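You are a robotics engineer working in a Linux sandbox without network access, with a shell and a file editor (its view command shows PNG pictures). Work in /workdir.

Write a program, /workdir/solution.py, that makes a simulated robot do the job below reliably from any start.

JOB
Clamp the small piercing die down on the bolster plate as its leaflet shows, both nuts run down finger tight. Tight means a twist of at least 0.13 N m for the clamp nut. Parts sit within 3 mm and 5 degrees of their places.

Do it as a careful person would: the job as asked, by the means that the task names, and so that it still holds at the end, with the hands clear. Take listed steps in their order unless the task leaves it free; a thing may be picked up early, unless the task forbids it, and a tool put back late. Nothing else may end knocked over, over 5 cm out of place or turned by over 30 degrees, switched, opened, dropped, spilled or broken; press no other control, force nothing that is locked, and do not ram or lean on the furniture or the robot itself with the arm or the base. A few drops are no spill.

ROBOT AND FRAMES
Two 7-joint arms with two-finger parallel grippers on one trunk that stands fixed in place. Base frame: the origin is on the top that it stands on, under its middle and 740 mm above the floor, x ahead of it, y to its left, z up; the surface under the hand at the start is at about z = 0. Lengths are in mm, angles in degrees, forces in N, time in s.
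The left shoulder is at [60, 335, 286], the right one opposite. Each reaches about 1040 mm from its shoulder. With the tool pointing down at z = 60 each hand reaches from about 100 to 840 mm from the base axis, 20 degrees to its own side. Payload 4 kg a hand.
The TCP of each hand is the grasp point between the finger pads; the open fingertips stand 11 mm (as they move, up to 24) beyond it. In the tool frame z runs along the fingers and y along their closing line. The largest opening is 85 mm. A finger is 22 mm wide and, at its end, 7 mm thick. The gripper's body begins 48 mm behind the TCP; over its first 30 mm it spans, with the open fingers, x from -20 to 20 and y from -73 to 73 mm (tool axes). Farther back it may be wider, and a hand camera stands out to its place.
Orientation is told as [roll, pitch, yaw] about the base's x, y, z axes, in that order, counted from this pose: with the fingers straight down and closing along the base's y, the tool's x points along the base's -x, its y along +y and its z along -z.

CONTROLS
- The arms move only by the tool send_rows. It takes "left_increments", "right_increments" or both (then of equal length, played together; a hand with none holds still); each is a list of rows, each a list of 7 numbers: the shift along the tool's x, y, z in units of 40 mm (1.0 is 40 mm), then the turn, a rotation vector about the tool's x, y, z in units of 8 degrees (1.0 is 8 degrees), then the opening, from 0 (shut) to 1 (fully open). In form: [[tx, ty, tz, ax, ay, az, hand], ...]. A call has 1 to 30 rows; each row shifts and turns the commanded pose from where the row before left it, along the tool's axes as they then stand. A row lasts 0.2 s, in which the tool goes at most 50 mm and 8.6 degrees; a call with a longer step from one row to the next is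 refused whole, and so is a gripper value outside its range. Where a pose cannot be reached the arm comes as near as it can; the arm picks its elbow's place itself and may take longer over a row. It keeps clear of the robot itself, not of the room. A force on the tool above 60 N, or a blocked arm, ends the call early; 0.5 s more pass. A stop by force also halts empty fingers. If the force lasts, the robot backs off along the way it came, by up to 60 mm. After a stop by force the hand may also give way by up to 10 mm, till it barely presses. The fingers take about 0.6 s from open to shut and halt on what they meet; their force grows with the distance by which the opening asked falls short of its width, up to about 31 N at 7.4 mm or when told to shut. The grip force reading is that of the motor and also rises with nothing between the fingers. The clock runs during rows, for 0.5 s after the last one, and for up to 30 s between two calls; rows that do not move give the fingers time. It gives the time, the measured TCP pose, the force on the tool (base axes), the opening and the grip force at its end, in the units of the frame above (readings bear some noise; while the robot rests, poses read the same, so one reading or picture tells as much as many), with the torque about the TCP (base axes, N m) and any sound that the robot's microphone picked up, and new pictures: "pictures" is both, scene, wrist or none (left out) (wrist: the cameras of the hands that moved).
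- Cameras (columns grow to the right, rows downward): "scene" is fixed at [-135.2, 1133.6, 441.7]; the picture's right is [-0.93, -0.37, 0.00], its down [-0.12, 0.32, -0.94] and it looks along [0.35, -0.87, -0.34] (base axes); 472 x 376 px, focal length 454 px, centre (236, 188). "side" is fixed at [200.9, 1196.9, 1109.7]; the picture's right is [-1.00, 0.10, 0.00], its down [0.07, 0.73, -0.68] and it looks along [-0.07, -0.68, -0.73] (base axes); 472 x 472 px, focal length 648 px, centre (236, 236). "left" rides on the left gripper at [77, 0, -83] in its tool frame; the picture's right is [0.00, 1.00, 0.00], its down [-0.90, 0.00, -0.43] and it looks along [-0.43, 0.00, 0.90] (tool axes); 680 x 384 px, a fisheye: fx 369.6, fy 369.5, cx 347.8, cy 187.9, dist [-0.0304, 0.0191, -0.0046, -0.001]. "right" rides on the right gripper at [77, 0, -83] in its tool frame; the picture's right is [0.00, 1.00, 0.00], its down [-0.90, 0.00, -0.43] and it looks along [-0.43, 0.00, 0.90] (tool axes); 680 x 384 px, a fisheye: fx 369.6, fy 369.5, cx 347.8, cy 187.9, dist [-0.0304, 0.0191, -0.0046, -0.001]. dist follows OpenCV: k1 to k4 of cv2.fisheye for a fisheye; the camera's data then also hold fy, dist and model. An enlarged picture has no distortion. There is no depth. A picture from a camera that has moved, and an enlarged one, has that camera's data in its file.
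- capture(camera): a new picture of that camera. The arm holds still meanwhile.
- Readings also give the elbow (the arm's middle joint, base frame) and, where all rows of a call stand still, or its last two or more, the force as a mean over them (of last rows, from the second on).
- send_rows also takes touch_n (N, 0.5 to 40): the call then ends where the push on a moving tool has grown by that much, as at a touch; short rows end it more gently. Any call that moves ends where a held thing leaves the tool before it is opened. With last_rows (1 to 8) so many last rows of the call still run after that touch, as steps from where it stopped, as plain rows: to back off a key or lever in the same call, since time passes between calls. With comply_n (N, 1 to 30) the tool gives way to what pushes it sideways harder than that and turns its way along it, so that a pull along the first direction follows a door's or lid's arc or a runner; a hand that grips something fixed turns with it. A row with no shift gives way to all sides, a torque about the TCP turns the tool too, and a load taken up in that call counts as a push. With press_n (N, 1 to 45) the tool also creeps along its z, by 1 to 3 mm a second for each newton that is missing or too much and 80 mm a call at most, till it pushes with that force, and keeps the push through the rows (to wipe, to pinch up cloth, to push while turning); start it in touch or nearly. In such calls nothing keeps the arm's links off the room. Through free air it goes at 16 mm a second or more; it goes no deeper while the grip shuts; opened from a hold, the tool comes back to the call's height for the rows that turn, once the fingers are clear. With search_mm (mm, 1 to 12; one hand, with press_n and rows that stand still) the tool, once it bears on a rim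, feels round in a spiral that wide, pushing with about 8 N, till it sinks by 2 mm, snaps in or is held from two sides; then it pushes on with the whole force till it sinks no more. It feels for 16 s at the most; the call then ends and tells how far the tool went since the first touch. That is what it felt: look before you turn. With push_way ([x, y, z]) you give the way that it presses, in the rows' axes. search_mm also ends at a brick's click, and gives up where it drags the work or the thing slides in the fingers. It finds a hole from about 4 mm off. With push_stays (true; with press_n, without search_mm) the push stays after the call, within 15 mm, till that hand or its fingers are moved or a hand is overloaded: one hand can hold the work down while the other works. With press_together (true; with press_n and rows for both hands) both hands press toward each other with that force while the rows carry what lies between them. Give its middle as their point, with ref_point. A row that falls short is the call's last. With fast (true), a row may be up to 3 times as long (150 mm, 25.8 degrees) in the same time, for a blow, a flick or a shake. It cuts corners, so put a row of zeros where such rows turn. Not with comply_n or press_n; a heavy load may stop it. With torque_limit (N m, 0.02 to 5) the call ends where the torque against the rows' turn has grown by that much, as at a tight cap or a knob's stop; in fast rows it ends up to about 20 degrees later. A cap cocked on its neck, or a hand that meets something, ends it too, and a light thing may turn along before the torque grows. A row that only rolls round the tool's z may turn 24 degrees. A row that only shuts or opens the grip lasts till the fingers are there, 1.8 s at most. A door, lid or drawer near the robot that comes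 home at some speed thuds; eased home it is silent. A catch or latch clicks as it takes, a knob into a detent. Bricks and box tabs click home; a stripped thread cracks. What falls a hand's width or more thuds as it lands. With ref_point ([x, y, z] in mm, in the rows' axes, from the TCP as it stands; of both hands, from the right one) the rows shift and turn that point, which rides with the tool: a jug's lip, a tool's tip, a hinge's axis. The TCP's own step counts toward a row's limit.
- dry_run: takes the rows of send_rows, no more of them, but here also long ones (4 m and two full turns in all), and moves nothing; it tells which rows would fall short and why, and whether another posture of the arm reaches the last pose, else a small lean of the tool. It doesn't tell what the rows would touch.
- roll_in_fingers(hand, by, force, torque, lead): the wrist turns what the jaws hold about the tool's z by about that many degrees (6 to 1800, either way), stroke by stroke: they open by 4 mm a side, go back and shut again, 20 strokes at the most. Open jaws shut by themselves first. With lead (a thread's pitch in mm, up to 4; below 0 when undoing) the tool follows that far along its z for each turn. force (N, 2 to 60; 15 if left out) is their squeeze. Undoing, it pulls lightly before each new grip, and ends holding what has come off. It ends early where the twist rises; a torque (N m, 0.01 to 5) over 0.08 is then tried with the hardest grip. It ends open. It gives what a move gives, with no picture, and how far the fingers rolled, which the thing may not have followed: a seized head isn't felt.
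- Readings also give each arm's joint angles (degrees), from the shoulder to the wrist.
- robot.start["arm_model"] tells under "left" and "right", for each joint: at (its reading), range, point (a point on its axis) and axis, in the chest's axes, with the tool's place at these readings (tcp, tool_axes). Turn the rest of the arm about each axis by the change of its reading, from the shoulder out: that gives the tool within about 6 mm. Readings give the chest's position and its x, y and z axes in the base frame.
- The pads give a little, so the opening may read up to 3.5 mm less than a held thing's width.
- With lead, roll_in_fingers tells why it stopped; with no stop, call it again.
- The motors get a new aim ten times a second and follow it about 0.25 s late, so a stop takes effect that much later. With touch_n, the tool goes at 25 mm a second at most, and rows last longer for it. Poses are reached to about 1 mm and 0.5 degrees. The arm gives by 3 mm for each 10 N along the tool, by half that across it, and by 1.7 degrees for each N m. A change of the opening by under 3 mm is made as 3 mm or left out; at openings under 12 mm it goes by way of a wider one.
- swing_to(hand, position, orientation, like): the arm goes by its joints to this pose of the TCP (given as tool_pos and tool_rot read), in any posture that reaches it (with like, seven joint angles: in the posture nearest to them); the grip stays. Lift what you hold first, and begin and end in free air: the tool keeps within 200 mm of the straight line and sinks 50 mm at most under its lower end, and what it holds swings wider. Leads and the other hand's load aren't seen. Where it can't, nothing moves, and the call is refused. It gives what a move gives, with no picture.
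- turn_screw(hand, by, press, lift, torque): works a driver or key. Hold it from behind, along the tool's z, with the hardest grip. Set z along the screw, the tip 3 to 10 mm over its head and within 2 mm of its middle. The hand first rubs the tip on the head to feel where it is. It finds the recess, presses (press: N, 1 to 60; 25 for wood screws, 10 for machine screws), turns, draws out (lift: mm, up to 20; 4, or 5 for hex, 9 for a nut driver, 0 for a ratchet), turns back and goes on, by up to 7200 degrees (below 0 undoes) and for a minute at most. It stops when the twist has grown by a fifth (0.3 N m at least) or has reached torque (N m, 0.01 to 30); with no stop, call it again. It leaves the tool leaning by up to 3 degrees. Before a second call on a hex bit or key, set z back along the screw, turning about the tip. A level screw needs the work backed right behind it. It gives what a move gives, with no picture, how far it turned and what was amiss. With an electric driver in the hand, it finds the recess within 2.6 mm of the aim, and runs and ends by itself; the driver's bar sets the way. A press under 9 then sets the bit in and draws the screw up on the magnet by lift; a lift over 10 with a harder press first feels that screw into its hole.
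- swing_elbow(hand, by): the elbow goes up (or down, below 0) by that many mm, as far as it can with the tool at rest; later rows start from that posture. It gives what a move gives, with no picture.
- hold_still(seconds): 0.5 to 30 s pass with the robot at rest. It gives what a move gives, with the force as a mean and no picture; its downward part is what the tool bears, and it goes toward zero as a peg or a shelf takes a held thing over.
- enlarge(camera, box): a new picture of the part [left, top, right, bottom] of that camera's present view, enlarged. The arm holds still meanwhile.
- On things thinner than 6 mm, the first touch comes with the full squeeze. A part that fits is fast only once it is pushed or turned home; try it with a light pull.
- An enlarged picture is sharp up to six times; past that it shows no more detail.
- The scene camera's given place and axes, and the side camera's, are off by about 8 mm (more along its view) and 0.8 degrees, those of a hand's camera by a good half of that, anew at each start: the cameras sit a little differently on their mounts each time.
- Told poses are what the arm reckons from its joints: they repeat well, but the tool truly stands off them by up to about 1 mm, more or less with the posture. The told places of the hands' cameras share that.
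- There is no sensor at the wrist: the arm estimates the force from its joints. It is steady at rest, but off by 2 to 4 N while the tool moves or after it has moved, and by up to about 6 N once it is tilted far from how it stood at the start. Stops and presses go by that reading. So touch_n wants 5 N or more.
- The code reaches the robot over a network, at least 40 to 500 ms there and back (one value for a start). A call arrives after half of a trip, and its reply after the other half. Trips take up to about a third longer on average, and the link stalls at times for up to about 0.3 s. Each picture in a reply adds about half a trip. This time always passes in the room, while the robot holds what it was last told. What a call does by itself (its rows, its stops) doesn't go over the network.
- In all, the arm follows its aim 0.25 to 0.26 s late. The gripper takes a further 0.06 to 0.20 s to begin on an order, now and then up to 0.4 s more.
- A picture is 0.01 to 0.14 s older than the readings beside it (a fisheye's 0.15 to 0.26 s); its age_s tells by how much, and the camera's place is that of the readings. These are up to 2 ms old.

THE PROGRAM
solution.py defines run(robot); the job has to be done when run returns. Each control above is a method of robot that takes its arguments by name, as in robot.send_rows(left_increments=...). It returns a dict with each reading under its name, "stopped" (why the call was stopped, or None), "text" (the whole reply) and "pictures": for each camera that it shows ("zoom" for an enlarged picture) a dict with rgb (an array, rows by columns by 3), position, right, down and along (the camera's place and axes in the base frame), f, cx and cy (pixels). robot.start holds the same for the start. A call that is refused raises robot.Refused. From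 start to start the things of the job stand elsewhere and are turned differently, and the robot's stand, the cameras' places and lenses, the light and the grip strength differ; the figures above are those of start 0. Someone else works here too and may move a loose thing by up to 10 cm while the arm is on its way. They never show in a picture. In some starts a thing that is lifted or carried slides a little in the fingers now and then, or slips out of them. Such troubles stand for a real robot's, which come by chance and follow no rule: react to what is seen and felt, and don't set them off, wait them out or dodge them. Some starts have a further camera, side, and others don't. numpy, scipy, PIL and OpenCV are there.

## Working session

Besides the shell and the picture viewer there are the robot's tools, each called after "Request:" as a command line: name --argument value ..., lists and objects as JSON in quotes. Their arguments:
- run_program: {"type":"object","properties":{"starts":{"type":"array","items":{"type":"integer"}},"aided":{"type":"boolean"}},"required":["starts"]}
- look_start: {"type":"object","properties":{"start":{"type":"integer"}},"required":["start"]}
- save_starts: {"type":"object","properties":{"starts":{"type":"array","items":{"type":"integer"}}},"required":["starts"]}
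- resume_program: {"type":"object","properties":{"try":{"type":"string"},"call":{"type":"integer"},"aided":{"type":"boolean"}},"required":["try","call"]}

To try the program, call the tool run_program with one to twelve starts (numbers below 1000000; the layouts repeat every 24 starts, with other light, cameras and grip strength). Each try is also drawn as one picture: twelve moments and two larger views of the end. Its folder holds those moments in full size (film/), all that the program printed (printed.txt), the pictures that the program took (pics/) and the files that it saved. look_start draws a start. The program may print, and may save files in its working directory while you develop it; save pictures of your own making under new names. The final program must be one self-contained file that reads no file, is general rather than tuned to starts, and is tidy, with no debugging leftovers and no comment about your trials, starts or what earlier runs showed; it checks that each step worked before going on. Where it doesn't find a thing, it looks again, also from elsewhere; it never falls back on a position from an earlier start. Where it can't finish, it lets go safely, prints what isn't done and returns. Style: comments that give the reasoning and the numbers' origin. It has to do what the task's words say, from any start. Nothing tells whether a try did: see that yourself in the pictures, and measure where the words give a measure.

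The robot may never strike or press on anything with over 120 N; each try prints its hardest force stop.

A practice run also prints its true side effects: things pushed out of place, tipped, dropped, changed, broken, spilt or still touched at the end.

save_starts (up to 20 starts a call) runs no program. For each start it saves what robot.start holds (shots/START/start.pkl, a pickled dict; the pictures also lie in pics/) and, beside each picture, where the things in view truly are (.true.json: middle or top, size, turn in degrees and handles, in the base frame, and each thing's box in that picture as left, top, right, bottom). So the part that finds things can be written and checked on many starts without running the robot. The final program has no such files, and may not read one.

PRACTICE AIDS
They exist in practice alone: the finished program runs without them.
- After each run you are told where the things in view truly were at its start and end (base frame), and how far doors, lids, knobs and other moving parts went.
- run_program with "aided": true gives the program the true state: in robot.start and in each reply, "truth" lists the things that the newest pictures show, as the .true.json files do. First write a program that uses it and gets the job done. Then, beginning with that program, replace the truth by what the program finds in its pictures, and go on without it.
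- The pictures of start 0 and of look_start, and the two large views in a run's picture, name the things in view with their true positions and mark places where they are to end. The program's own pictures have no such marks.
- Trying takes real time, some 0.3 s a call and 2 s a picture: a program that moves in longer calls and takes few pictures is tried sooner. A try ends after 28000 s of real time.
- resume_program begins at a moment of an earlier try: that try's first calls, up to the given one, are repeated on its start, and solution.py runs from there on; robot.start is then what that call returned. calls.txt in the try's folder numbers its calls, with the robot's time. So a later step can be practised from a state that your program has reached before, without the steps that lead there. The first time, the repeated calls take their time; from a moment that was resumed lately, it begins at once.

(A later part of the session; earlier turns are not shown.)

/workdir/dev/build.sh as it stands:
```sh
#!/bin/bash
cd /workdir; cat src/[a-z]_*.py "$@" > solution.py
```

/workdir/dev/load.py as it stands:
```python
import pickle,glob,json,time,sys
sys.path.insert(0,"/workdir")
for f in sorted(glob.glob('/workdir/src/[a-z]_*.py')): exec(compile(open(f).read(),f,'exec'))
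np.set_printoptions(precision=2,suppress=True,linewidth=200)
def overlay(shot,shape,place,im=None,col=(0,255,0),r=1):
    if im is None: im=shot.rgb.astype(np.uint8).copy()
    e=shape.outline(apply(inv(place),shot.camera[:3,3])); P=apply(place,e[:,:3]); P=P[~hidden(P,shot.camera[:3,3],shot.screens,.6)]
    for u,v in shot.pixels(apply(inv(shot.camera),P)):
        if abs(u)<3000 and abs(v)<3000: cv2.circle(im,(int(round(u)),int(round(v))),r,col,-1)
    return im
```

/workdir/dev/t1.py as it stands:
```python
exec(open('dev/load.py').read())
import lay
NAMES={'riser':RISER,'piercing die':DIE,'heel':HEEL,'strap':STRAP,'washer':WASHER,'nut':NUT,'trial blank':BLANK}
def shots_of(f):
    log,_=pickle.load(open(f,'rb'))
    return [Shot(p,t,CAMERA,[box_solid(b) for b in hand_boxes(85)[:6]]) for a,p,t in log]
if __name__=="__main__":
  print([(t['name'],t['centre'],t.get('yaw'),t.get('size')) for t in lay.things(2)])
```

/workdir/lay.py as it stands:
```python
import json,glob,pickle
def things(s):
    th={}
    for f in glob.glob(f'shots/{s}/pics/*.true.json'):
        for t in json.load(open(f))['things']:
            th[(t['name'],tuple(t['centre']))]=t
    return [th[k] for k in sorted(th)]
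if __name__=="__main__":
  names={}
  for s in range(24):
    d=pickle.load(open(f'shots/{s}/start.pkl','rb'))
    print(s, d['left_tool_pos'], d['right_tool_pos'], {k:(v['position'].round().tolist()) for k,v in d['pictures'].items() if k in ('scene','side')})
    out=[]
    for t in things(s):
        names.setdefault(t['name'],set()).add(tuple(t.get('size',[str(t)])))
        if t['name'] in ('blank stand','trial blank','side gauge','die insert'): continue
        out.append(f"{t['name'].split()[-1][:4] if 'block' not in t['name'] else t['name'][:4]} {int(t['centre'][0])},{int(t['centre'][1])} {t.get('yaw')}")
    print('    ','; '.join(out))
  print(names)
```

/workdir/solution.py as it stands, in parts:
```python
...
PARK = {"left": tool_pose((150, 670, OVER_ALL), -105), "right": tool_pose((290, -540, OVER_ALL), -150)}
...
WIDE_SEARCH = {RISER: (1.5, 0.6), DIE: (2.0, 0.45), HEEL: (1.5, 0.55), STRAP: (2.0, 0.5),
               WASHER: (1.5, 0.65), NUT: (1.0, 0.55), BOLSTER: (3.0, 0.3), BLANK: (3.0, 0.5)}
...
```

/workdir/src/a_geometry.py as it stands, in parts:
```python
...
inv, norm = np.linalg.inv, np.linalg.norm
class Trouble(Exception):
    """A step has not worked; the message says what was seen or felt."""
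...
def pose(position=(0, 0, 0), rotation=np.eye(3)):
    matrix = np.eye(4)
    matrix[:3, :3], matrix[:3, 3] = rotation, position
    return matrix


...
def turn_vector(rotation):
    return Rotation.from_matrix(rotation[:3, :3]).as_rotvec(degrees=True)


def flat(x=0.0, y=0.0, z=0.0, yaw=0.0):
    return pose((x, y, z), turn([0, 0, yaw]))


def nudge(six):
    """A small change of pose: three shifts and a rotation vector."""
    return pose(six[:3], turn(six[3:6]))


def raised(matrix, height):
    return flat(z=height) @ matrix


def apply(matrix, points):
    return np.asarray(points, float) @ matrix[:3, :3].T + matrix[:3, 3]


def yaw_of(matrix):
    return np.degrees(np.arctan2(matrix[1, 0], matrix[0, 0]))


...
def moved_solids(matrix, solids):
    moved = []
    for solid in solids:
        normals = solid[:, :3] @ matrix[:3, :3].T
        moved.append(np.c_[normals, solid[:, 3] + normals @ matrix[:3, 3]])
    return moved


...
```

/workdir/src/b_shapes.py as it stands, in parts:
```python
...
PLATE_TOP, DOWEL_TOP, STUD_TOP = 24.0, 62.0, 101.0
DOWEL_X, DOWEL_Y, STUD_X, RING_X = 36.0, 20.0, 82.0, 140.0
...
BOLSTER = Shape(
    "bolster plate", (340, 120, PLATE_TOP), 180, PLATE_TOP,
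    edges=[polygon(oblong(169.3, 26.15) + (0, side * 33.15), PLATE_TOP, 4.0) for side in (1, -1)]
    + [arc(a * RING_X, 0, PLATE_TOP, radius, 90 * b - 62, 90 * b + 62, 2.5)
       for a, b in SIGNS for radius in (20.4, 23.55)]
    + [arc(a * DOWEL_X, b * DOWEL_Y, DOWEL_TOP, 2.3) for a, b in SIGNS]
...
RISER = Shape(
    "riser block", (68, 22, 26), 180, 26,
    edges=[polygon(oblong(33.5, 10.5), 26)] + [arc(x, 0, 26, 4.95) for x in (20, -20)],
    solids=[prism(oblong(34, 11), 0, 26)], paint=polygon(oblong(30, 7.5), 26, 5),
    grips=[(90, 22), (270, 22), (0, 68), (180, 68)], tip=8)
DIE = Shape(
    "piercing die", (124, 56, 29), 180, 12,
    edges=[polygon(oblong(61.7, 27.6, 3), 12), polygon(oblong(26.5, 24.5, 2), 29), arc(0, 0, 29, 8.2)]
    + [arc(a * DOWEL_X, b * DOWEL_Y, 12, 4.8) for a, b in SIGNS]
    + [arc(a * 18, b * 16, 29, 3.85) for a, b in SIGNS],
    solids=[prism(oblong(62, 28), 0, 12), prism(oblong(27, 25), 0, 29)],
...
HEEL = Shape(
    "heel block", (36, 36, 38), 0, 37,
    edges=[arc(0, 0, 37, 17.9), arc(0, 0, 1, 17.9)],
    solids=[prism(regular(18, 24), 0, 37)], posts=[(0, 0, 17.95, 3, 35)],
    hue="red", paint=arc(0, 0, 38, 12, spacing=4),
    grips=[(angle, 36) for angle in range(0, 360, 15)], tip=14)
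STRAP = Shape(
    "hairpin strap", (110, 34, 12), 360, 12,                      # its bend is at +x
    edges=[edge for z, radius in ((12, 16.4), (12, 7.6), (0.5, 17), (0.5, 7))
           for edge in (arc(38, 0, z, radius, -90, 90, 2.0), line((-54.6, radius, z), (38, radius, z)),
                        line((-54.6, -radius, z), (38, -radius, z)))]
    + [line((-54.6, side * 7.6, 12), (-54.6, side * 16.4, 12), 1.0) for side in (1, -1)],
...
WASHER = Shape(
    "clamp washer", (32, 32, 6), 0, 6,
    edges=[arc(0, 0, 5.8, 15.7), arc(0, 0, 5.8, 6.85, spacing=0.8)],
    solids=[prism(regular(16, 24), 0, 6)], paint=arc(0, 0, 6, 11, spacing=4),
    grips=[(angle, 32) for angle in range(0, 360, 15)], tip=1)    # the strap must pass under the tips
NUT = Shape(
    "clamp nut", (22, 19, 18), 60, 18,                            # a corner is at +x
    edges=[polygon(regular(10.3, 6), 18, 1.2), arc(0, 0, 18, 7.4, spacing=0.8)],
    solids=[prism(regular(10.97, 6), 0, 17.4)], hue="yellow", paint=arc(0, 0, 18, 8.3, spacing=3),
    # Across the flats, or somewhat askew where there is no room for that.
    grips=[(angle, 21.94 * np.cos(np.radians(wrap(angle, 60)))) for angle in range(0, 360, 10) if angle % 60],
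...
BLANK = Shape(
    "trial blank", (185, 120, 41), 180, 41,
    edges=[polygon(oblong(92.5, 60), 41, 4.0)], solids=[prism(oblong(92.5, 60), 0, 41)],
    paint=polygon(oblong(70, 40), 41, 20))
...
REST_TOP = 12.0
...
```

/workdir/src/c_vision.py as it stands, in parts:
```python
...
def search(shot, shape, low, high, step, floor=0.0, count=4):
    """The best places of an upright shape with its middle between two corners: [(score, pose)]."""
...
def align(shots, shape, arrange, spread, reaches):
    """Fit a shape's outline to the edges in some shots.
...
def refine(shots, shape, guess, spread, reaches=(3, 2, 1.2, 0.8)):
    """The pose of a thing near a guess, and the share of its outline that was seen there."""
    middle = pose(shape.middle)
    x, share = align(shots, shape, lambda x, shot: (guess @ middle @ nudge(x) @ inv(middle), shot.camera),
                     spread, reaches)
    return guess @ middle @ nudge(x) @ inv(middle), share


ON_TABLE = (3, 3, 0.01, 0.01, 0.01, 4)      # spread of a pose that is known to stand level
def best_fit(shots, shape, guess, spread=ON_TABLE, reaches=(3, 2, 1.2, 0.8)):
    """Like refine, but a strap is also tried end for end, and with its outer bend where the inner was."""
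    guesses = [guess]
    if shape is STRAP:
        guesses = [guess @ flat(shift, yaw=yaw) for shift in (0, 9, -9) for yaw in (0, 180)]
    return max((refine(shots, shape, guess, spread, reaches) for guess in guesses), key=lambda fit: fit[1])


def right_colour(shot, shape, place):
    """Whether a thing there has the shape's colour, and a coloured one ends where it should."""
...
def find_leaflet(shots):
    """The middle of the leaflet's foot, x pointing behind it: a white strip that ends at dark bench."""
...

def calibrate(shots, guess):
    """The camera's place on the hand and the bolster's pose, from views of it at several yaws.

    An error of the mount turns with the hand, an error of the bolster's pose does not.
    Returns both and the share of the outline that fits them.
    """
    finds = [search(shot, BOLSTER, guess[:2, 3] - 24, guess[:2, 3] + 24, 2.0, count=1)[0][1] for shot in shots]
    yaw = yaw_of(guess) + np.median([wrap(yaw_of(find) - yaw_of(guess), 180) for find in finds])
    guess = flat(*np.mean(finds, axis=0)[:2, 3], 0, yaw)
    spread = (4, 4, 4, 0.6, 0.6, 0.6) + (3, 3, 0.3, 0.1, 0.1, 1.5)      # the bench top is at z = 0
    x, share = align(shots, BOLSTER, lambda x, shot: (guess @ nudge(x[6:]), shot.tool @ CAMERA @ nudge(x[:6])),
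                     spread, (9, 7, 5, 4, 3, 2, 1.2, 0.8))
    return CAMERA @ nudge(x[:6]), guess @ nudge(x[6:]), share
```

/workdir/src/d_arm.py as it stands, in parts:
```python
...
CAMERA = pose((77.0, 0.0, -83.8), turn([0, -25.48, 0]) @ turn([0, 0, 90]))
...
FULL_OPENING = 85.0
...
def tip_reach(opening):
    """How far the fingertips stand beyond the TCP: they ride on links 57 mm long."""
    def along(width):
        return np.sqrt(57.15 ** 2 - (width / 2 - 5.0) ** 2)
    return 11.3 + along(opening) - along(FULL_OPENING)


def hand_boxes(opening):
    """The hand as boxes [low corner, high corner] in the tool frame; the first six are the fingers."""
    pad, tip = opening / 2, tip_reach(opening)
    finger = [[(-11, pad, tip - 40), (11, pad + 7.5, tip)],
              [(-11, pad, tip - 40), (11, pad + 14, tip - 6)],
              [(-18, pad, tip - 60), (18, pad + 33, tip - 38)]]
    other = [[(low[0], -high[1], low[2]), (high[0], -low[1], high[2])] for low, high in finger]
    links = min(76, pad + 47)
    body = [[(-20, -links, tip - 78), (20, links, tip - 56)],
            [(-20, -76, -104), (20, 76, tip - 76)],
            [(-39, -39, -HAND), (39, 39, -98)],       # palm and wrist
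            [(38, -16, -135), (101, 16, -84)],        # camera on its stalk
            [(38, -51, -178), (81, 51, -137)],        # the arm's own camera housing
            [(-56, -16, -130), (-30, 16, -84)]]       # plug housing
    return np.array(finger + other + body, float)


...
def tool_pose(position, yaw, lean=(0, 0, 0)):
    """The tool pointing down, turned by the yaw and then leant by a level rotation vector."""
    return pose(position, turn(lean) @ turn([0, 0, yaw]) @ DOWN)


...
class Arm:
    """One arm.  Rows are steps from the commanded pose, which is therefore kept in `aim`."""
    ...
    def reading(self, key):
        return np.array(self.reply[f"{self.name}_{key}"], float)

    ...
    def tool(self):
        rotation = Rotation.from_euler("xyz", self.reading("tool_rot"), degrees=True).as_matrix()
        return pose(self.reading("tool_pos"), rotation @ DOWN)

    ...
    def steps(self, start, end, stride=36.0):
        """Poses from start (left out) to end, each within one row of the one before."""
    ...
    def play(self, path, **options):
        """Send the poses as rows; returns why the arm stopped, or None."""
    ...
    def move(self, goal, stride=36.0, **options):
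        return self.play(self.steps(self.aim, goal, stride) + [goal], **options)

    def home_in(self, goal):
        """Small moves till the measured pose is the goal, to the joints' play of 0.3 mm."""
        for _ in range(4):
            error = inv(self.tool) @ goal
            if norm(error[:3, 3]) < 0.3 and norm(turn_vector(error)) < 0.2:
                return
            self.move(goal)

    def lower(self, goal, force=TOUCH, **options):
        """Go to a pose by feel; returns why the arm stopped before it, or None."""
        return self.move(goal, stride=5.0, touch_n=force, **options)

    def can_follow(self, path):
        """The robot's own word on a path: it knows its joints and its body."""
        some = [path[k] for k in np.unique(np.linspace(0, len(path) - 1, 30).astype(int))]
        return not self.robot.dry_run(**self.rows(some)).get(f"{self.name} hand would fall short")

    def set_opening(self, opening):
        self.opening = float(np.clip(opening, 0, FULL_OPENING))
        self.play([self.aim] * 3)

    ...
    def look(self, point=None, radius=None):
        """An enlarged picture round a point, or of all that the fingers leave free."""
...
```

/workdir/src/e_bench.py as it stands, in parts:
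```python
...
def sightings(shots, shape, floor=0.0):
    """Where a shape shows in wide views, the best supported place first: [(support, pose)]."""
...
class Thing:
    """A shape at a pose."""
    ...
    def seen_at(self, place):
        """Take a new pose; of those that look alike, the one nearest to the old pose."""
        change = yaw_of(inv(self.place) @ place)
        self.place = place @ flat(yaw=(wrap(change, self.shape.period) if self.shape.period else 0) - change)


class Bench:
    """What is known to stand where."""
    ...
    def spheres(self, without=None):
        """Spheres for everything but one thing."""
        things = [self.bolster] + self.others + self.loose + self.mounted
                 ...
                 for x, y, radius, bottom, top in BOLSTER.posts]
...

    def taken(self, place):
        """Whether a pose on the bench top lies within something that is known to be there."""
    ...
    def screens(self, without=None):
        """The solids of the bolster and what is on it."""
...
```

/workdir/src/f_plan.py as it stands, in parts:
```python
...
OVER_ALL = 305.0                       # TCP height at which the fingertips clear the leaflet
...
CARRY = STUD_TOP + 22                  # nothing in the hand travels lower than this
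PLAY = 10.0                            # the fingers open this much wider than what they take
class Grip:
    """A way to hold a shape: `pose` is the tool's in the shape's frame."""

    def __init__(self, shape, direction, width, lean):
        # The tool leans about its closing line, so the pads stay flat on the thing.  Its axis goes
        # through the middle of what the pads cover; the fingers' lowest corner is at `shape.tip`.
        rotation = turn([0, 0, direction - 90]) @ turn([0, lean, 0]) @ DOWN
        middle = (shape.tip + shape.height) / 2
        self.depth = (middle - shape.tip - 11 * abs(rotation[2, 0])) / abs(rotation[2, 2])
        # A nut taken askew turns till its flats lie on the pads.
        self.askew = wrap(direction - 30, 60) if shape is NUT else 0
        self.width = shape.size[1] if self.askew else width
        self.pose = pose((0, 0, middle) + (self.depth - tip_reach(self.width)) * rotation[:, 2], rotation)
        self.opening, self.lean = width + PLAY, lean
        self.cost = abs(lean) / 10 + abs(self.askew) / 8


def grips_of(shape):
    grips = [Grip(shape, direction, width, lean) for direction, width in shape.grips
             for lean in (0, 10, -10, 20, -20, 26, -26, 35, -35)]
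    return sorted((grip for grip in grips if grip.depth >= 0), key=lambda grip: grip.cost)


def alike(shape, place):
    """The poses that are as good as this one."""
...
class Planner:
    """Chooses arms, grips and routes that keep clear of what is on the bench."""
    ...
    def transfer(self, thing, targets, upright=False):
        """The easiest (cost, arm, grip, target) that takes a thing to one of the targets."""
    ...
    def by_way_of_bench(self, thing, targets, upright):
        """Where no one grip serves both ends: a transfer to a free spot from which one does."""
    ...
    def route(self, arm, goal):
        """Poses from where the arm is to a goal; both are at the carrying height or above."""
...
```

```bash
cd /workdir && cat > dev/t5.py <<'E'
exec(open('dev/t1.py').read().split('if __name__')[0])
class Rob: pass
SEATS_=[(RISER,flat(36,0,24,90)),(RISER,flat(-36,0,24,90)),(DIE,flat(0,0,50)),(HEEL,flat(140,0,24)),(HEEL,flat(-140,0,24)),(STRAP,flat(102,0,62)),(STRAP,flat(-102,0,62,180)),(WASHER,flat(82,0,74)),(WASHER,flat(-82,0,74)),(NUT,flat(82,0,80)),(NUT,flat(-82,0,80))]
def world(s):
    rob=Rob(); rob.start=pickle.load(open(f'shots/{s}/start.pkl','rb')); arms=[Arm(rob,n) for n in ('left','right')]
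    T=lay.things(s); b=Bench()
    for t in T:
        for n,sh in NAMES.items():
            if n in t['name'] and 'rest' not in t['name'] and sh is not BLANK:
                b.loose.append(Thing(sh,flat(*t['centre'][:2],12 if sh is WASHER else 0,t['yaw']-(90 if sh is RISER else 30 if sh is NUT else 0))))
        if t['name']=='clamping leaflet': b.leaflet=flat(*t['centre'][:2],0,t['yaw']+90)@flat(-96.5)
    bl=[t['centre'] for t in T if t['name']=='blank stand']
    if bl: c=(bl[0][0],bl[0][1]+475)
    else:
        def room(c):
            P=np.vstack([t.shape.spheres(t.place)[:,:2] for t in b.loose]); return (abs(P-c)-(60,170)).max(axis=1).min()
        c=max([(346,220),(296,170),(346,170),(296,220)],key=room)
    b.bolster=Thing(BOLSTER,flat(*c,0,90)); b.others=[Thing(BLANK,flat(c[0]-15,c[1]-475,0,90))]
    return arms,b
def over(tool,place): return raised(tool,max(90,CARRY-place[2,3]) if place[2,3]<20 else CARRY-place[2,3])
if __name__=="__main__":
  for s in map(int,sys.argv[1:]):
    arms,b=world(s); P=Planner(b,arms); out=[]; t0=time.time()
    for a in arms: a.aim=PARK[a.name]
    def go(a,g,w):
        a.reply=dict(a.reply); a.reply[a.name+'_width']=w; a.opening=w
        try: n=len(P.route(a,g))
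        except Trouble as e: out.append(f'NOROUTE {a.aim[:3,3].round()}->{g[:3,3].round()}')
        a.aim=g
    for shape,seat in SEATS_:
        tg=alike(shape,b.bolster.place@seat)
        cand=[t for t in b.loose if t.shape is shape]
        if not cand: out.append('missing'); continue
        plans=[(P.transfer(t,tg,shape is NUT),t) for t in cand]; (cost,arm,grip,target),thing=min(plans,key=lambda p:p[0][0])
        for k in range(2):
            stage=arm is None
            if stage:
                cost,arm,grip,target=P.by_way_of_bench(thing,tg,shape is NUT)
                if arm is None: out.append(f'FAIL {shape.name} {thing.place[:2,3]}'); break
            if P.active is not arm and P.active: go(P.active,PARK[P.active.name],60)
            P.active=arm
            go(arm,over(thing.place@grip.pose,thing.place),grip.opening); arm.load=(shape,inv(grip.pose)); go(arm,over(target@grip.pose,target),grip.width); arm.load=None
            out.append(f"{shape.name.split()[-1][:3] if 'block' not in shape.name else shape.name[:3]}{arm.name[0].upper()}"+(f"/{grip.lean}" if grip.lean else '')+(f"a{grip.askew:.0f}" if grip.askew else '')+(f"({cost:.1f})" if cost>1.2 else '')+(' STAGE' if stage else ''))
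            thing.place=target
            if not stage: break
            cost,arm,grip,target=P.transfer(thing,tg,shape is NUT)
        b.loose.remove(thing); b.mounted.append(thing)
    print(s,' '.join(out),f'{time.time()-t0:.0f}s',flush=True)
E
(python3 dev/t5.py $(seq 0 11) > /tmp/a.txt &  python3 dev/t5.py $(seq 12 23) > /tmp/b.txt; wait; cat /tmp/a.txt /tmp/b.txt)
```

```text
0 risR risL/-10(1.5) dieL/-10 heeL/-10 heeL strL strR wasR wasR nutR nutR 3s
1 risL risL/-26(4.4) STAGE risL/-10 dieL/-10 heeL heeR strR strR wasR wasR nutR nutL(1.6) 3s
2 risR risL STAGE risL dieL/-10 heeL/-10 heeR strR strL/-10(1.8) wasL wasL nutR nutRa20(2.6) 3s
3 risL risL/-10 dieR heeL heeR strR strR wasR wasR nutL nutL 2s
4 risR risL/-20(3.0) STAGE risL dieL/-10 heeL heeL strL strR wasL wasL nutL nutR 2s
5 risL/-10(4.9) risL/-26(2.8) STAGE risL dieL/-10 heeL heeL strL strL wasL wasL nutL nutR 2s
6 risR risR/10(2.0) dieR/20(2.9) heeL heeL/-10 strL strL wasL wasL nutL nutR 1s
7 risL risR(1.3) dieL/-20(2.5) heeL heeL strL strL wasL wasL nutL nutLa10(1.2) 1s
8 risL risL dieL/-10 heeL/-10(1.8) heeR strL strL/-10 wasL wasL nutL nutR 2s
9 risL risL dieR/10(2.0) heeL heeL strL strR(1.2) wasL wasL nutL nutR 2s
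10 risL risL dieL/-10(1.8) heeL heeR strL strR wasL wasL nutL nutL 2s
11 risR(2.1) risR/20(3.5) dieL heeL heeR strL strL wasL wasL nutL nutR 2s
12 risL risR dieL heeL heeL strR/-10(2.7) FAIL hairpin strap [146.  -2.] wasL wasL nutL nutLa-20(3.4) 4s
13 risL risR dieL heeL heeR/10(2.1) strL strR wasL wasL nutL/-10(1.5) STAGE nutL nutR 4s
14 risL/-10(1.5) risL/-20(5.3) STAGE risL dieR heeL/-10(1.5) heeR/-10(1.7) strR strR wasR wasR nutR nutR 1s
15 risL risR/10(2.1) dieL/-26(3.5) heeL heeL strL strL wasL wasL nutL nutR 1s
16 risL/-10(1.5) risL/-26(4.0) STAGE risL/-10 dieR heeR heeL/-10(1.5) strR strR wasL wasL nutL nutRa-10(2.0) 3s
17 risL risL/20(4.0) dieR heeL heeR/10(2.2) strL strL(2.5) wasL wasL nutL nutL 1s
18 risL/-10(1.5) risL/-10(1.6) dieR heeR heeL strL strL wasL wasL nutL nutL/-20a20(7.1) STAGE nutL 7s
19 risL risL/-26(2.6) STAGE risL dieR(1.5) heeL heeL/-10 strL strR wasL wasL nutL nutL 3s
20 risR risL/-10(2.0) STAGE risL dieL/-10 heeL heeL strL strL wasL wasL nutR nutR 2s
21 risR risL dieL/-26(2.6) heeL heeL strL strR wasR wasL nutL nutL 1s
22 risL risL dieL/-20(2.5) heeL heeR/10(1.5) strL strL wasL wasR nutL nutL 2s
23 risR risL/-26(5.1) STAGE risL/-10 dieL heeL heeL/-10 strL strR wasL wasL nutL nutR 2s
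```

```bash
cd /workdir && python3 - <<'E'
s=open('src/d_arm.py').read()
s=s.replace('''    links = min(76, pad + 47)
    body = [[(-20, -links, tip - 78), (20, links, tip - 56)],
            [(-20, -76, -104), (20, 76, tip - 76)],''','''    links = max(pad + 33, pad / 2 + 52)
    body = [[(-20, -links, tip - 78), (20, links, tip - 56)],
            [(-20, -70, -104), (20, 70, tip - 76)],''')
open('src/d_arm.py','w').write(s)
s=open('src/f_plan.py').read()
s=s.replace("def __init__(self, shape, direction, width, lean):","def __init__(self, shape, direction, width, lean, along):")
s=s.replace("self.pose = pose((0, 0, middle)","self.pose = pose((along, 0, middle)")
s=s.replace("self.cost = abs(lean) / 10 + abs(self.askew) / 8","self.cost = abs(lean) / 10 + abs(self.askew) / 8 + abs(along) / 5")
s=s.replace('''    grips = [Grip(shape, direction, width, lean) for direction, width in shape.grips
             for lean in (0, 10, -10, 20, -20, 26, -26, 35, -35)]''','''    # Long things can also be taken off their middle, where there is no room for better.
    reach = 0.3 * shape.size[0] if shape in (RISER, STRAP) else 0
    grips = [Grip(shape, direction, width, lean, along) for direction, width in shape.grips
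             for lean in (0, 10, -10, 20, -20, 26, -26, 35, -35)
             for along in (np.linspace(-reach, reach, 5) if reach and direction % 180 else [0])]''')
open('src/f_plan.py','w').write(s)
E
cat > src/g_job.py <<'E'
# ---------------------------------------------------------------- the job

# Hand places (x, y, yaw) from which every spot of the bench is seen from two sides.
SURVEY = {"left": [(420, 520, -130), (190, 560, -120), (280, 240, -190)],
          "right": [(230, -30, -150), (420, -70, -170), (340, 170, -110)]}
RISER_TOP = PLATE_TOP + RISER.height
SHOE_TOP = RISER_TOP + DIE.level
STRAP_TOP = SHOE_TOP + STRAP.height
WASHER_TOP = STRAP_TOP + WASHER.height
# The leaflet's steps: each part with its seat on the bolster and the top of the posts that it goes
# over.  A strap has its bend over the middle of the heel block and its open end on the die's shoe.
STEPS = ([(RISER, flat(side * DOWEL_X, 0, PLATE_TOP, 90), DOWEL_TOP) for side in (1, -1)]
         + [(DIE, flat(0, 0, RISER_TOP), DOWEL_TOP)]
         + [(HEEL, flat(side * RING_X, 0, PLATE_TOP), PLATE_TOP) for side in (1, -1)]
         + [(STRAP, flat(yaw=yaw) @ flat(RING_X - 38, 0, SHOE_TOP), STUD_TOP) for yaw in (0, 180)]
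         + [(WASHER, flat(side * STUD_X, 0, STRAP_TOP), STUD_TOP) for side in (1, -1)]
         + [(NUT, flat(side * STUD_X, 0, WASHER_TOP), STUD_TOP) for side in (1, -1)])
HOVER = 10.0                           # a part is checked this far above what it will meet
SEEN = 0.5                             # share of its outline that a part shows when it is there


def note(*words):
    print(*[np.round(w, 2) if isinstance(w, (float, np.ndarray)) else w for w in words])


def six(m):
    return np.r_[m[:3, 3], turn_vector(m)]


class Job:
    def __init__(self, robot):
        self.robot = robot
        self.arms = [Arm(robot, "left"), Arm(robot, "right")]
        self.bench = Bench()
        self.planner = Planner(self.bench, self.arms)
        self.plate = {}                  # the bolster's pose as each arm reckons it

    # ------------------------------------------------------------ getting about

    def travel(self, arm, goal):
        """Go to a pose at the carrying height or above, with the other arm parked."""
        active = self.planner.active
        if active not in (None, arm):
            self.travel(active, PARK[active.name])
        self.planner.active = arm
        stopped = arm.play(self.planner.route(arm, goal))
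        if stopped:
            raise Trouble(f"the {arm.name} arm stopped on its way: {stopped}")

    def rise(self, arm):
        """Straight up, till hand and load are at the carrying height."""
        lowest = apply(arm.aim, (0, 0, tip_reach(arm.width)))[2] - 11 * abs(arm.aim[2, 0])
        if arm.load:
            lowest = min(lowest, (arm.aim @ arm.load[1])[2, 3])
        if lowest < CARRY - 1:
            return arm.move(raised(arm.aim, CARRY - lowest), stride=18.0)

    # ------------------------------------------------------------ finding things

    def survey(self, arm):
        shots = []
        arm.opening = FULL_OPENING
        for x, y, yaw in SURVEY[arm.name]:
            self.travel(arm, tool_pose((x, y, OVER_ALL), yaw))
            shots.append(arm.look())
        return shots

    def measure_camera(self, arm):
        """Four views of the bolster, a quarter turn apart and from two heights."""
        plate = self.bench.bolster.place
        span = plate[:2, 3] - arm.shoulder[:2]
        outward = np.degrees(np.arctan2(span[1], span[0])) - 180
        for side in (1, -1):
            shots = []
            for along, height, yaw in ((-40, 240, -135), (40, 150, -45), (-40, 150, 45), (40, 240, 135)):
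                self.travel(arm, tool_pose(apply(plate, (side * along, 0, height)), outward + side * yaw))
                shots.append(arm.look(apply(plate, (side * along / 2, 0, 40)), 130))
            mount, plate, share = calibrate(shots, plate)
            note('calibrate', arm.name, six(inv(CAMERA) @ mount), six(plate), share)
            if share > 0.65:
                arm.mount = mount
                self.plate[arm] = self.bench.bolster.place = plate
                return
        raise Trouble(f"the {arm.name} camera's views of the bolster do not agree")

    def get_bearings(self):
        left, right = self.arms
        for arm in self.arms:
            arm.move(raised(arm.aim, OVER_ALL - arm.aim[2, 3]))
        right.move(PARK["right"])
        shots = []
        for arm in self.arms:
            own = self.survey(arm)
            shots += own
            if not self.bench.bolster:
                found = sightings(own, BOLSTER)
                if not found:
                    raise Trouble("the bolster plate is not to be seen")
                self.bench.bolster = Thing(BOLSTER, found[0][1])
            self.bench.leaflet = find_leaflet(shots)[1]
            self.measure_camera(arm)
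            for shot in own:
                shot.mount = arm.mount
        self.bench.leaflet = find_leaflet(shots)[1]
        self.bench.others = [Thing(BLANK, place) for _, place in sightings(shots, BLANK)
                             if not self.bench.taken(place)][:1]
        self.take_stock(shots)

    def take_stock(self, shots):
        """List the parts that still lie about."""
        bench = self.bench
        bench.loose = []
        for shape in (DIE, WASHER, HEEL, RISER, STRAP, NUT):
            wanted = sum(step[0] is shape for step in STEPS) - sum(thing.shape is shape for thing in bench.mounted)
            if wanted:
                found = [place for _, place in sightings(shots, shape, REST_TOP if shape is WASHER else 0)
                         if not bench.taken(place)]
                bench.loose += [Thing(shape, best_fit(shots, shape, place)[0]) for place in found[:wanted]]
        for thing in bench.loose:
            note('stock', thing.shape.name, thing.place[:3, 3], float(yaw_of(thing.place)))

    def spot(self, arm, thing):
        """A close look at a thing; whether it is still about where it was."""
        shape, place = thing.shape, thing.place
        shot = arm.look(apply(place, shape.middle), shape.radius + 30)
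        finds = search(shot, shape, place[:2, 3] - 24, place[:2, 3] + 24, WIDE_SEARCH[shape][0] / 2, place[2, 3], 2)
        fits = [best_fit([shot], shape, find) for _, find in finds if right_colour(shot, shape, find)]
        place, share = max(fits, key=lambda fit: fit[1], default=(None, 0))
        note('spot', shape.name, [round(f[0], 2) for f in finds], [round(f[1], 2) for f in fits],
             None if place is None else six(inv(thing.place) @ place))
        if share > SEEN:
            thing.seen_at(place)
        return share > SEEN

    # ------------------------------------------------------------ handling

    def pick(self, arm, thing, grip):
        shape = thing.shape
        goal = thing.place @ grip.pose
        path = arm.steps(arm.aim, raised(goal, shape.height + 8), 20.0)
        if not arm.can_follow(path + [goal]):
            self.planner.failed.append((arm, goal))
            raise Trouble(f"the {arm.name} arm cannot get at the {shape.name} that way")
        arm.opening = grip.opening
        stopped = arm.play(path + path[-1:])
        arm.home_in(path[-1])
        stopped = stopped or arm.lower(goal)
        note(' down', stopped, six(inv(goal) @ arm.tool), arm.reading('force'))
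        if stopped and arm.tool[2, 3] > goal[2, 3] + 1.5:
            raise Trouble(f"the fingers met something over the {shape.name}")
        arm.home_in(goal)
        arm.set_opening(0)
        note(' grip', arm.width, grip.width, six(inv(goal) @ arm.tool), arm.reading('force'), arm.reading('gripper_force'))
        if not grip.width - 4.5 < arm.width < grip.width + 1.5:
            raise Trouble(f"the fingers shut to {arm.width:.0f} mm on the {shape.name}")
        # The pads have set it straight.  It still stands on the bench, so one picture places it in the hand.
        held = inv(grip.pose) @ flat(yaw=grip.askew)
        shot = arm.look(apply(arm.tool @ held, shape.middle), shape.radius + 6)
        guess = arm.tool @ held
        guess[2, 3] = thing.place[2, 3]
        place, share = refine([shot], shape, guess, (1.5, 1.5, 0.3, 0.01, 0.01, 1.0 if shape.period else 0.01))
        note(' held', share, six(inv(held) @ inv(arm.tool) @ place))
        arm.load = (shape, inv(arm.tool) @ place if share > SEEN else held)
        stopped = self.rise(arm)
        note(' lifted', stopped, arm.width, arm.reading('force'))
        if stopped:
            raise Trouble(f"lifting the {shape.name}: {stopped}")

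    def line_up(self, arm, target, clear):
        """Hold the load over its target, with its foot at a given height; returns the target as seen."""
        shape, held = arm.load
        lift = clear - target[2, 3]
        self.travel(arm, raised(target, CARRY - target[2, 3]) @ inv(held))
        arm.move(raised(target, lift) @ inv(held), stride=15.0)
        arm.home_in(raised(target, lift) @ inv(held))
        shot = arm.look(apply(arm.tool @ held, shape.middle), shape.radius + 25)
        # Between flat pads it can shift along the tool's x and z and turn about its y.
        pivot = pose(apply(held, shape.middle))
        x, share = align([shot], shape, lambda x, shot: (shot.tool @ pivot @ nudge(x) @ inv(pivot) @ held, shot.camera),
                         (2, 0.3, 2, 0.3, 3, 0.3), (3, 2, 1.2, 0.8))
        note(' hover held', share, x, arm.width)
        shot.screens = shot.screens + moved_solids(arm.tool @ held, shape.solids) + [
            s for thing in self.bench.mounted for s in moved_solids(thing.place, thing.shape.solids)]
        plate, share = refine([shot], BOLSTER, self.plate[arm], (1, 1, 0.01, 0.01, 0.01, 0.1), (2, 1.2, 0.8))
        note(' hover plate', share, six(inv(self.plate[arm]) @ plate))
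        return target

    def put(self, arm, target, posts):
        shape, held = arm.load
        target = self.line_up(arm, target, posts + HOVER)
        goal = target @ inv(held)
        stopped = arm.lower(raised(goal, -6))
        note(' put', bool(stopped), six(inv(target) @ arm.tool @ held), arm.reading('force'))
        return target

    def let_go(self, arm):
        arm.set_opening(min(FULL_OPENING, arm.width + PLAY + 2))
        arm.load = None
        self.rise(arm)

    def mount(self, shape, seat, posts):
        for attempt in range(4):
            targets = alike(shape, self.bench.bolster.place @ seat)
            things = [thing for thing in self.bench.loose if thing.shape is shape]
            if not things:
                raise Trouble(f"no {shape.name} is to be seen")
            plans = [(self.planner.transfer(thing, targets, shape is NUT), thing) for thing in things]
            (cost, arm, grip, target), thing = min(plans, key=lambda plan: plan[0][0])
            direct = arm is not None
            if not direct:
                cost, arm, grip, target = self.planner.by_way_of_bench(thing, targets, shape is NUT)
            if arm is None:
                raise Trouble(f"neither arm can get at the {shape.name}")
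            note('PLAN', shape.name, arm.name, 'direct' if direct else 'stage', cost, grip.lean, grip.askew, thing.place[:3, 3])
            planned = thing.place
            arm.opening = grip.opening
            self.travel(arm, raised(planned, CARRY - planned[2, 3]) @ grip.pose)
            if not self.spot(arm, thing):
                raise Trouble("gone")
            self.pick(arm, thing, grip)
            target = target @ flat(yaw=grip.askew)
            if direct:
                target = self.plate[arm] @ inv(self.bench.bolster.place) @ target
            thing.place = self.put(arm, target, posts if direct else 0)
            if direct and shape is NUT:
                return self.nut(arm, thing)
            self.let_go(arm)
            if direct:
                shot = arm.look(apply(thing.place, shape.middle), shape.radius + 15)
                shot.screens = shot.screens + self.bench.screens()
                place, share = refine([shot], shape, thing.place, ON_TABLE)
                note(' check', share, six(inv(thing.place) @ place))
                self.bench.loose.remove(thing)
                self.bench.mounted.append(thing)
                return

    def nut(self, arm, thing):
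        import pickle
        pickle.dump(dict(arm=arm.name, plate={a.name: p for a, p in self.plate.items()}, mount={a.name: a.mount for a in self.arms},
                         held=arm.load[1], target=thing.place), open('state.pkl', 'wb'))
        raise Trouble('nut')


def run(robot):
    job = Job(robot)
    try:
        job.get_bearings()
        for step in STEPS:
            job.mount(*step)
    except Trouble as trouble:
        print("Not done:", trouble)
E
dev/build.sh; python3 dev/t5.py 12 5 18
```

```text
12 risL risR dieL heeL heeL strR/-10(2.6) strR/-26(8.3) wasL wasL nutL nutLa-20(3.4) 2s
5 risL/-10(4.9) risL/-35(6.1) dieL/-10 heeL heeL strL strL wasL wasL nutL nutR 2s
18 risL/-10(1.5) risL/-10(1.6) dieR heeR heeL strL strL wasL wasL nutL nutL/-20a20(7.1) STAGE nutL 7s
```

Request:
run_program --starts '[3]' --aided true

```text
start 3: the program ran to its end; ended at 334 s after 187 calls; force stops 0; side effects: none; picture: runs/013_start3/film.png
truly, at the start (base frame, mm): piercing die middle [121.0, 133.0, 15.0], turned 0.0 degrees; riser block middle [387.0, 438.0, 13.0], turned -154.0 degrees; heel block middle [190.0, 211.0, 19.0], turned 152.0 degrees; hairpin strap middle [187.0, 0.0, 6.0], turned 90.0 degrees; clamp washer middle [394.0, -41.0, 15.0], turned -95.0 degrees; riser block middle [242.0, 515.0, 13.0], turned 29.0 degrees; heel block middle [317.0, 587.0, 19.0], turned 147.0 degrees; hairpin strap middle [546.0, -54.0, 6.0], turned 120.0 degrees; clamp washer middle [390.0, -95.0, 15.0], turned -95.0 degrees; clamp nut middle [492.0, 44.0, 9.0], turned -82.0 degrees; clamp nut middle [223.0, -184.0, 9.0], turned -147.0 degrees; clamping leaflet middle [556.0, 304.0, 133.0], turned -85.0 degrees; washer rest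 middle [392.0, -68.0, 6.0], turned -95.0 degrees; trial blank middle [331.0, -305.0, 40.0], turned -90.0 degrees; blank stand middle [346.0, -305.0, 20.0], turned -90.0 degrees; die insert middle [226.0, -285.0, 7.0], turned 90.0 degrees
truly, at the end (base frame, mm): piercing die middle [346.0, 170.0, 65.0], turned -90.0 degrees; riser block middle [346.0, 206.0, 37.0], turned 90.0 degrees; heel block middle [346.0, 31.0, 43.0], turned 122.0 degrees; hairpin strap middle [186.0, 0.0, 6.0], turned 91.0 degrees; clamp washer middle [394.0, -41.0, 15.0], turned -95.0 degrees; riser block middle [346.0, 134.0, 37.0], turned 90.0 degrees; heel block middle [347.0, 310.0, 43.0], turned -33.0 degrees; hairpin strap middle [546.0, -54.0, 6.0], turned 120.0 degrees; clamp washer middle [390.0, -95.0, 15.0], turned -95.0 degrees; clamp nut middle [492.0, 44.0, 9.0], turned -82.0 degrees; clamp nut middle [223.0, -184.0, 9.0], turned -147.0 degrees; washer rest middle [392.0, -68.0, 6.0], turned -95.0 degrees; die insert middle [226.0, -285.0, 7.0], turned 90.0 degrees; trial blank middle [331.0, -305.0, 40.0], turned -90.0 degrees; blank stand middle [346.0, -305.0, 20.0], turned -90.0 degrees; die insert middle [226.0, -365.0, 7.0], turned -90.0 degrees
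0.02]
 put True [0.21 0.81 0.17 0.07 0.1  0.06] [ 2.   1.5 -2.4]
 check 0.86 [ 0.33  0.38  0.    0.   -0.   -0.25]
PLAN piercing die right direct 0.5 0 0 [119.53 133.66  -0.  ]
spot piercing die [0.86, 0.15] [0.94] [ 0.05 -0.41  0.   -0.    0.    0.1 ]
 down None [-0.31 -0.46  0.61  0.1   0.3  -0.01] [-0.8 -0.4  0.7]
 grip 50.2 50 [ 0.18 -0.05 -0.19  0.1  -0.2  -0.01] [-0.3  0.2  1.8] 31.5
 held 0.82 [ 0.24 -0.18 -0.27 -0.    0.    0.  ]
 lifted None 50.2 [-0.5 -0.6 -8.7]
 hover held 0.47 [-0.54 -0.    3.05  0.01 -3.35 -0.03] 50.2
 hover plate 0.61 [ 0.68 -0.25 -0.   -0.   -0.   -0.03]
 put True [-0.2   0.04  6.01 -0.18  0.03  0.29] [-1.5  0.2 -7.1]
 check 0.97 [-0.02  0.09 -0.   -0.    0.    0.11]
PLAN heel block left direct 0.5 0 0 [316.48 586.38  -0.  ]
spot heel block [0.99, 0.48] [0.97] [ 0.4   0.46  0.    0.   -0.   -0.01]
 down None [-0.54 -0.18  0.33  0.5   0.2   0.21] [1.  0.5 0.6]
 grip 36.1 36 [-0.04  0.72  0.53  0.1   0.2  -0.19] [0.  0.6 0.6] 30.9
 held 0.9 [-0.12  0.46  0.64  0.   -0.   -0.  ]
 lifted None 36.1 [-0.9  0.6 -5.7]
 hover held 0.93 [ 0.41 -0.05 -0.73 -0.06 -0.17 -0.  ] 36.1
 hover plate 0.99 [ 0.18 -0.    0.    0.   -0.    0.02]
 put True [-0.63 -0.66 -0.24 -0.03 -0.   -0.27] [ 1.4  0.4 -3. ]
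 check 0.99 [-0.39 -0.23  0.    0.   -0.   -0.  ]
PLAN heel block right direct 0.5 0 0 [188.4  211.47   0.  ]
spot heel block [0.99, 0.41] [0.97] [-0.01  0.22  0.    0.    0.   -0.01]
 down None [ 0.01  0.41  0.13 -0.    0.2   0.  ] [ 0.  -0.8  2.2]
 grip 35.7 36 [-0.09 -0.09 -0.27 -0.1   0.3   0.  ] [-0.7 -1.   0.8] 30.6
 held 0.95 [-0.15 -0.4  -0.31 -0.    0.    0.  ]
 lifted None 35.7 [ 0.3 -0.2 -3.5]
 hover held 0.9 [-0.13  0.01  0.1   0.05 -0.09  0.  ] 35.7
 hover plate 0.91 [-0.55 -0.09 -0.    0.   -0.   -0.  ]
 put True [-0.56  0.53  0.22 -0.15  0.05  0.19] [ 0.  -1.2 -0.7]
 check 0.97 [-0.38  0.49  0.    0.    0.   -0.01]
PLAN hairpin strap right direct 0.41 0 0 [ 1.9466e+02  1.0000e-02 -0.0000e+00]
spot hairpin strap [0.93, 0.7] [0.9, 0.74] [ 0.38  9.03 -0.    0.   -0.    0.31]
 down None [-1.06  0.36  0.75  0.    0.1  -0.31] [-0.3  0.   1.4]
 grip 33.8 34 [ 0.13  0.67 -0.25  0.   -0.4   0.09] [-0.1 -1.4 -0.6] 30.7
 held 0.79 [-0.53  0.16 -0.13 -0.    0.   -0.03]
 lifted stopped in row 4 (right hand): the held thing left the tool; the commanded pose is now the measured one 6.5 [ 0.1 -0.7  0.7]
Not done: lifting the hairpin strap: stopped in row 4 (right hand): the held thing left the tool; the commanded pose is now the measured one
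```

```bash
cd /workdir && head -40 runs/013_start3/printed.txt; ls runs/013_start3/pics | tr '\n' ' '; tail -12 runs/013_start3/calls.txt | cut -c1-200
```

```text
calibrate left [5.000e-01 5.700e-01 1.114e+01 7.100e-01 1.000e-02 1.700e-01] [ 3.4576e+02  1.7008e+02  7.0000e-02  6.0000e-02 -6.0000e-02  8.9870e+01] 0.83
calibrate right [ 1.07 -0.83  1.86  0.17 -0.38 -0.01] [ 3.4514e+02  1.7079e+02  1.0000e-02  7.0000e-02 -4.0000e-02  9.0110e+01] 0.86
stock piercing die [119.53 133.66  -0.  ] 0.3
stock clamp washer [393.47 -39.75  12.  ] 0.0
stock clamp washer [389.02 -93.53  12.  ] 0.0
stock heel block [188.4  211.47   0.  ] 0.0
stock heel block [316.48 586.38  -0.  ] 0.01
stock riser block [241.8  514.26  -0.  ] 119.46
stock riser block [386.51 437.78   0.  ] 115.61
stock hairpin strap [ 1.9466e+02  1.0000e-02 -0.0000e+00] 90.18
stock hairpin strap [545.57 -52.78   0.  ] 120.28
stock clamp nut [492.58  43.04   0.  ] 7.94
stock clamp nut [ 225.99 -182.13   -0.  ] 7.38
PLAN riser block left direct 0.5 0 0 [386.51 437.78   0.  ]
spot riser block [0.98, 0.42] [1.0, 0.49] [ 0.19 -0.41  0.    0.   -0.    0.04]
 down None [-0.01  0.26 -0.08  0.2   0.    0.35] [ 0.7 -0.2  1.5]
 grip 68.0 68 [ 0.21  0.03 -0.18  0.2   0.    0.35] [ 1.   0.4 -0.5] 31.1
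 held 0.93 [ 0.1   0.91 -0.06  0.    0.    0.02]
 lifted None 68.0 [ 0.   0.1 -4.6]
 hover held 0.84 [ 0.35 -0.05  0.93  0.01  0.12 -0.02] 68.0
 hover plate 0.92 [ 0.13 -0.17  0.    0.   -0.    0.02]
 put True [ 0.21  0.26  1.4  -0.07 -0.1  -0.14] [ 0.2  0.9 -2.9]
 check 0.76 [-0.01  0.03  0.   -0.   -0.   -0.16]
PLAN riser block left direct 1.0 -10 0 [241.8  514.26  -0.  ]
spot riser block [0.95, 0.5] [1.0, 0.31] [ 0.86  0.03  0.    0.   -0.   -0.38]
 down None [ 0.07  0.28 -0.66 -0.1  -0.4  -0.02] [0.5 0.8 0.8]
 grip 68.0 68 [-0.19  0.04  0.4  -0.19  0.1   0.08] [0.2 1.5 0. ] 30.8
 held 0.96 [ 0.06  0.09  0.46  0.   -0.    0.31]
 lifted None 68.0 [ 0.7 -0.8 -5.7]
 hover held 0.94 [ 0.32 -0.05 -0.32 -0.03  0.02  0.04] 68.0
 hover plate 0.94 [-0.32 -0.27  0.   -0.    0.   -0.02]
 put True [0.21 0.81 0.17 0.07 0.1  0.06] [ 2.   1.5 -2.4]
 check 0.86 [ 0.33  0.38  0.    0.   -0.   -0.25]
PLAN piercing die right direct 0.5 0 0 [119.53 133.66  -0.  ]
spot piercing die [0.86, 0.15] [0.94] [ 0.05 -0.41  0.   -0.    0.    0.1 ]
 down None [-0.31 -0.46  0.61  0.1   0.3  -0.01] [-0.8 -0.4  0.7]
 grip 50.2 50 [ 0.18 -0.05 -0.19  0.1  -0.2  -0.01] [-0.3  0.2  1.8] 31.5
 held 0.82 [ 0.24 -0.18 -0.27 -0.    0.    0.  ]
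 lifted None 50.2 [-0.5 -0.6 -8.7]
 hover held 0.47 [-0.54 -0.    3.05  0.01 -3.35 -0.03] 50.2
000_left.json 000_left.png 000_right.json 000_right.png 000_scene.json 000_scene.png 000_side.json 000_side.png 006_zoom.json 006_zoom.png 009_zoom.json 009_zoom.png 011_zoom.json 011_zoom.png 014_zoom.json 014_zoom.png 016_zoom.json 016_zoom.png 019_zoom.json 019_zoom.png 021_zoom.json 021_zoom.png 025_zoom.json 025_zoom.png 028_zoom.json 028_zoom.png 030_zoom.json 030_zoom.png 033_zoom.json 033_zoom.png 035_zoom.json 035_zoom.png 038_zoom.json 038_zoom.png 040_zoom.json 040_zoom.png 044_zoom.json 044_zoom.png 059_zoom.json 059_zoom.png 069_zoom.json 069_zoom.png 074_zoom.json 074_zoom.png 076_zoom.json 076_zoom.png 091_zoom.json 091_zoom.png 100_zoom.json 100_zoom.png 105_zoom.json 105_zoom.png 109_zoom.json 109_zoom.png 123_zoom.json 123_zoom.png 132_zoom.json 132_zoom.png 137_zoom.json 137_zoom.png 140_zoom.json 140_zoom.png 154_zoom.json 154_zoom.png 163_zoom.json 163_zoom.png 168_zoom.json 168_zoom.png 172_zoom.json 172_zoom.png 186_zoom.json 186_zoom.png 194_zoom.json 194_zoom.png 199_zoom.json 199_zoom.png 201_zoom.json 201_zoom.png 215_zoom.json 215_zoom.png 176 321.1 s send_rows
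177 322.1 s send_rows
178 323.2 s send_rows
179 324.3 s send_rows
180 326.2 s send_rows
181 327.3 s send_rows
182 328.4 s send_rows
183 329.5 s send_rows
184 330.6 s send_rows
185 332.3 s send_rows
186 332.5 s enlarge
187 334.0 s send_rows
```

```bash
cd /workdir
python3 - <<'E'
s=open('src/g_job.py').read()
s=s.replace("HOVER = 10.0 ","HOVER = 14.0 ")
s=s.replace("    print(*[np.round(w, 2) if isinstance(w, (float, np.ndarray)) else w for w in words])","    np.set_printoptions(suppress=True, linewidth=200)\n    print(*[np.round(w, 2) if isinstance(w, (float, np.ndarray)) else w for w in words])")
a=s.index("        # Between flat pads it can shift"); b=s.index("        shot.screens = shot.screens + moved_solids(arm.tool @ held")
s=s[:a]+'''        held = self.in_hand(arm, shot)
'''+s[b:]
s=s.replace('''    def line_up(self''','''    def in_hand(self, arm, shot):
        """See whether the load has slid in the fingers; returns its pose in the tool frame."""
        shape, held = arm.load
        fits = []
        for slide in (0, 3, 6, 9, 12):
            # Between flat pads it can shift along the tool's x and z and turn about its y.
            slid = inv(shot.tool) @ raised(shot.tool @ held, -slide)
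            pivot = pose(apply(slid, shape.middle))
            x, share = align([shot], shape,
                             lambda x, shot: (shot.tool @ pivot @ nudge(x) @ inv(pivot) @ slid, shot.camera),
                             (1.5, 0.3, 2, 0.3, 2, 0.3), (2.5, 1.8, 1.2, 0.8))
            fits.append((share, pivot @ nudge(x) @ inv(pivot) @ slid))
        share, seen = max(fits, key=lambda fit: fit[0])
        change = inv(held) @ seen
        note(' in hand', [round(f[0], 2) for f in fits], six(change), arm.width)
        if share > SEEN and (norm(change[:3, 3]) > 1.5 or norm(turn_vector(change)) > 2):
            arm.load = (shape, seen)
        return arm.load[1]

    def line_up(self''')
s=s.replace('''        target = self.line_up(arm, target, posts + HOVER)
        goal = target @ inv(held)
''','''        target = self.line_up(arm, target, posts + HOVER)
        held = arm.load[1]
        goal = target @ inv(held)
        arm.home_in(raised(goal, (arm.tool @ held)[2, 3] - target[2, 3]))
''')
s=s.replace('''    def mount(self, shape, seat, posts):
        for attempt in range(4):
''','''    def mount(self, shape, seat, posts):
        for attempt in range(5):
            try:
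                return self.mount_once(shape, seat, posts)
            except Trouble as trouble:
                note("AGAIN", trouble)
                if str(trouble) == 'nut':
                    raise
                arm = self.planner.active
                note(arm.tool[:3, 3], [(t['name'], t['centre']) for t in self.robot.capture(camera=arm.name).get('truth', []) if shape.name in t['name']])
                arm.load = None
                arm.set_opening(FULL_OPENING)
                self.rise(arm)
                if 'left the tool' not in str(trouble):
                    self.take_stock([shot for arm in self.arms for shot in self.survey(arm)])
        raise Trouble('gave up')

    def mount_once(self, shape, seat, posts):
        for attempt in range(4):
''')
open('src/g_job.py','w').write(s)
E
dev/build.sh
```

```text
(no output)
```

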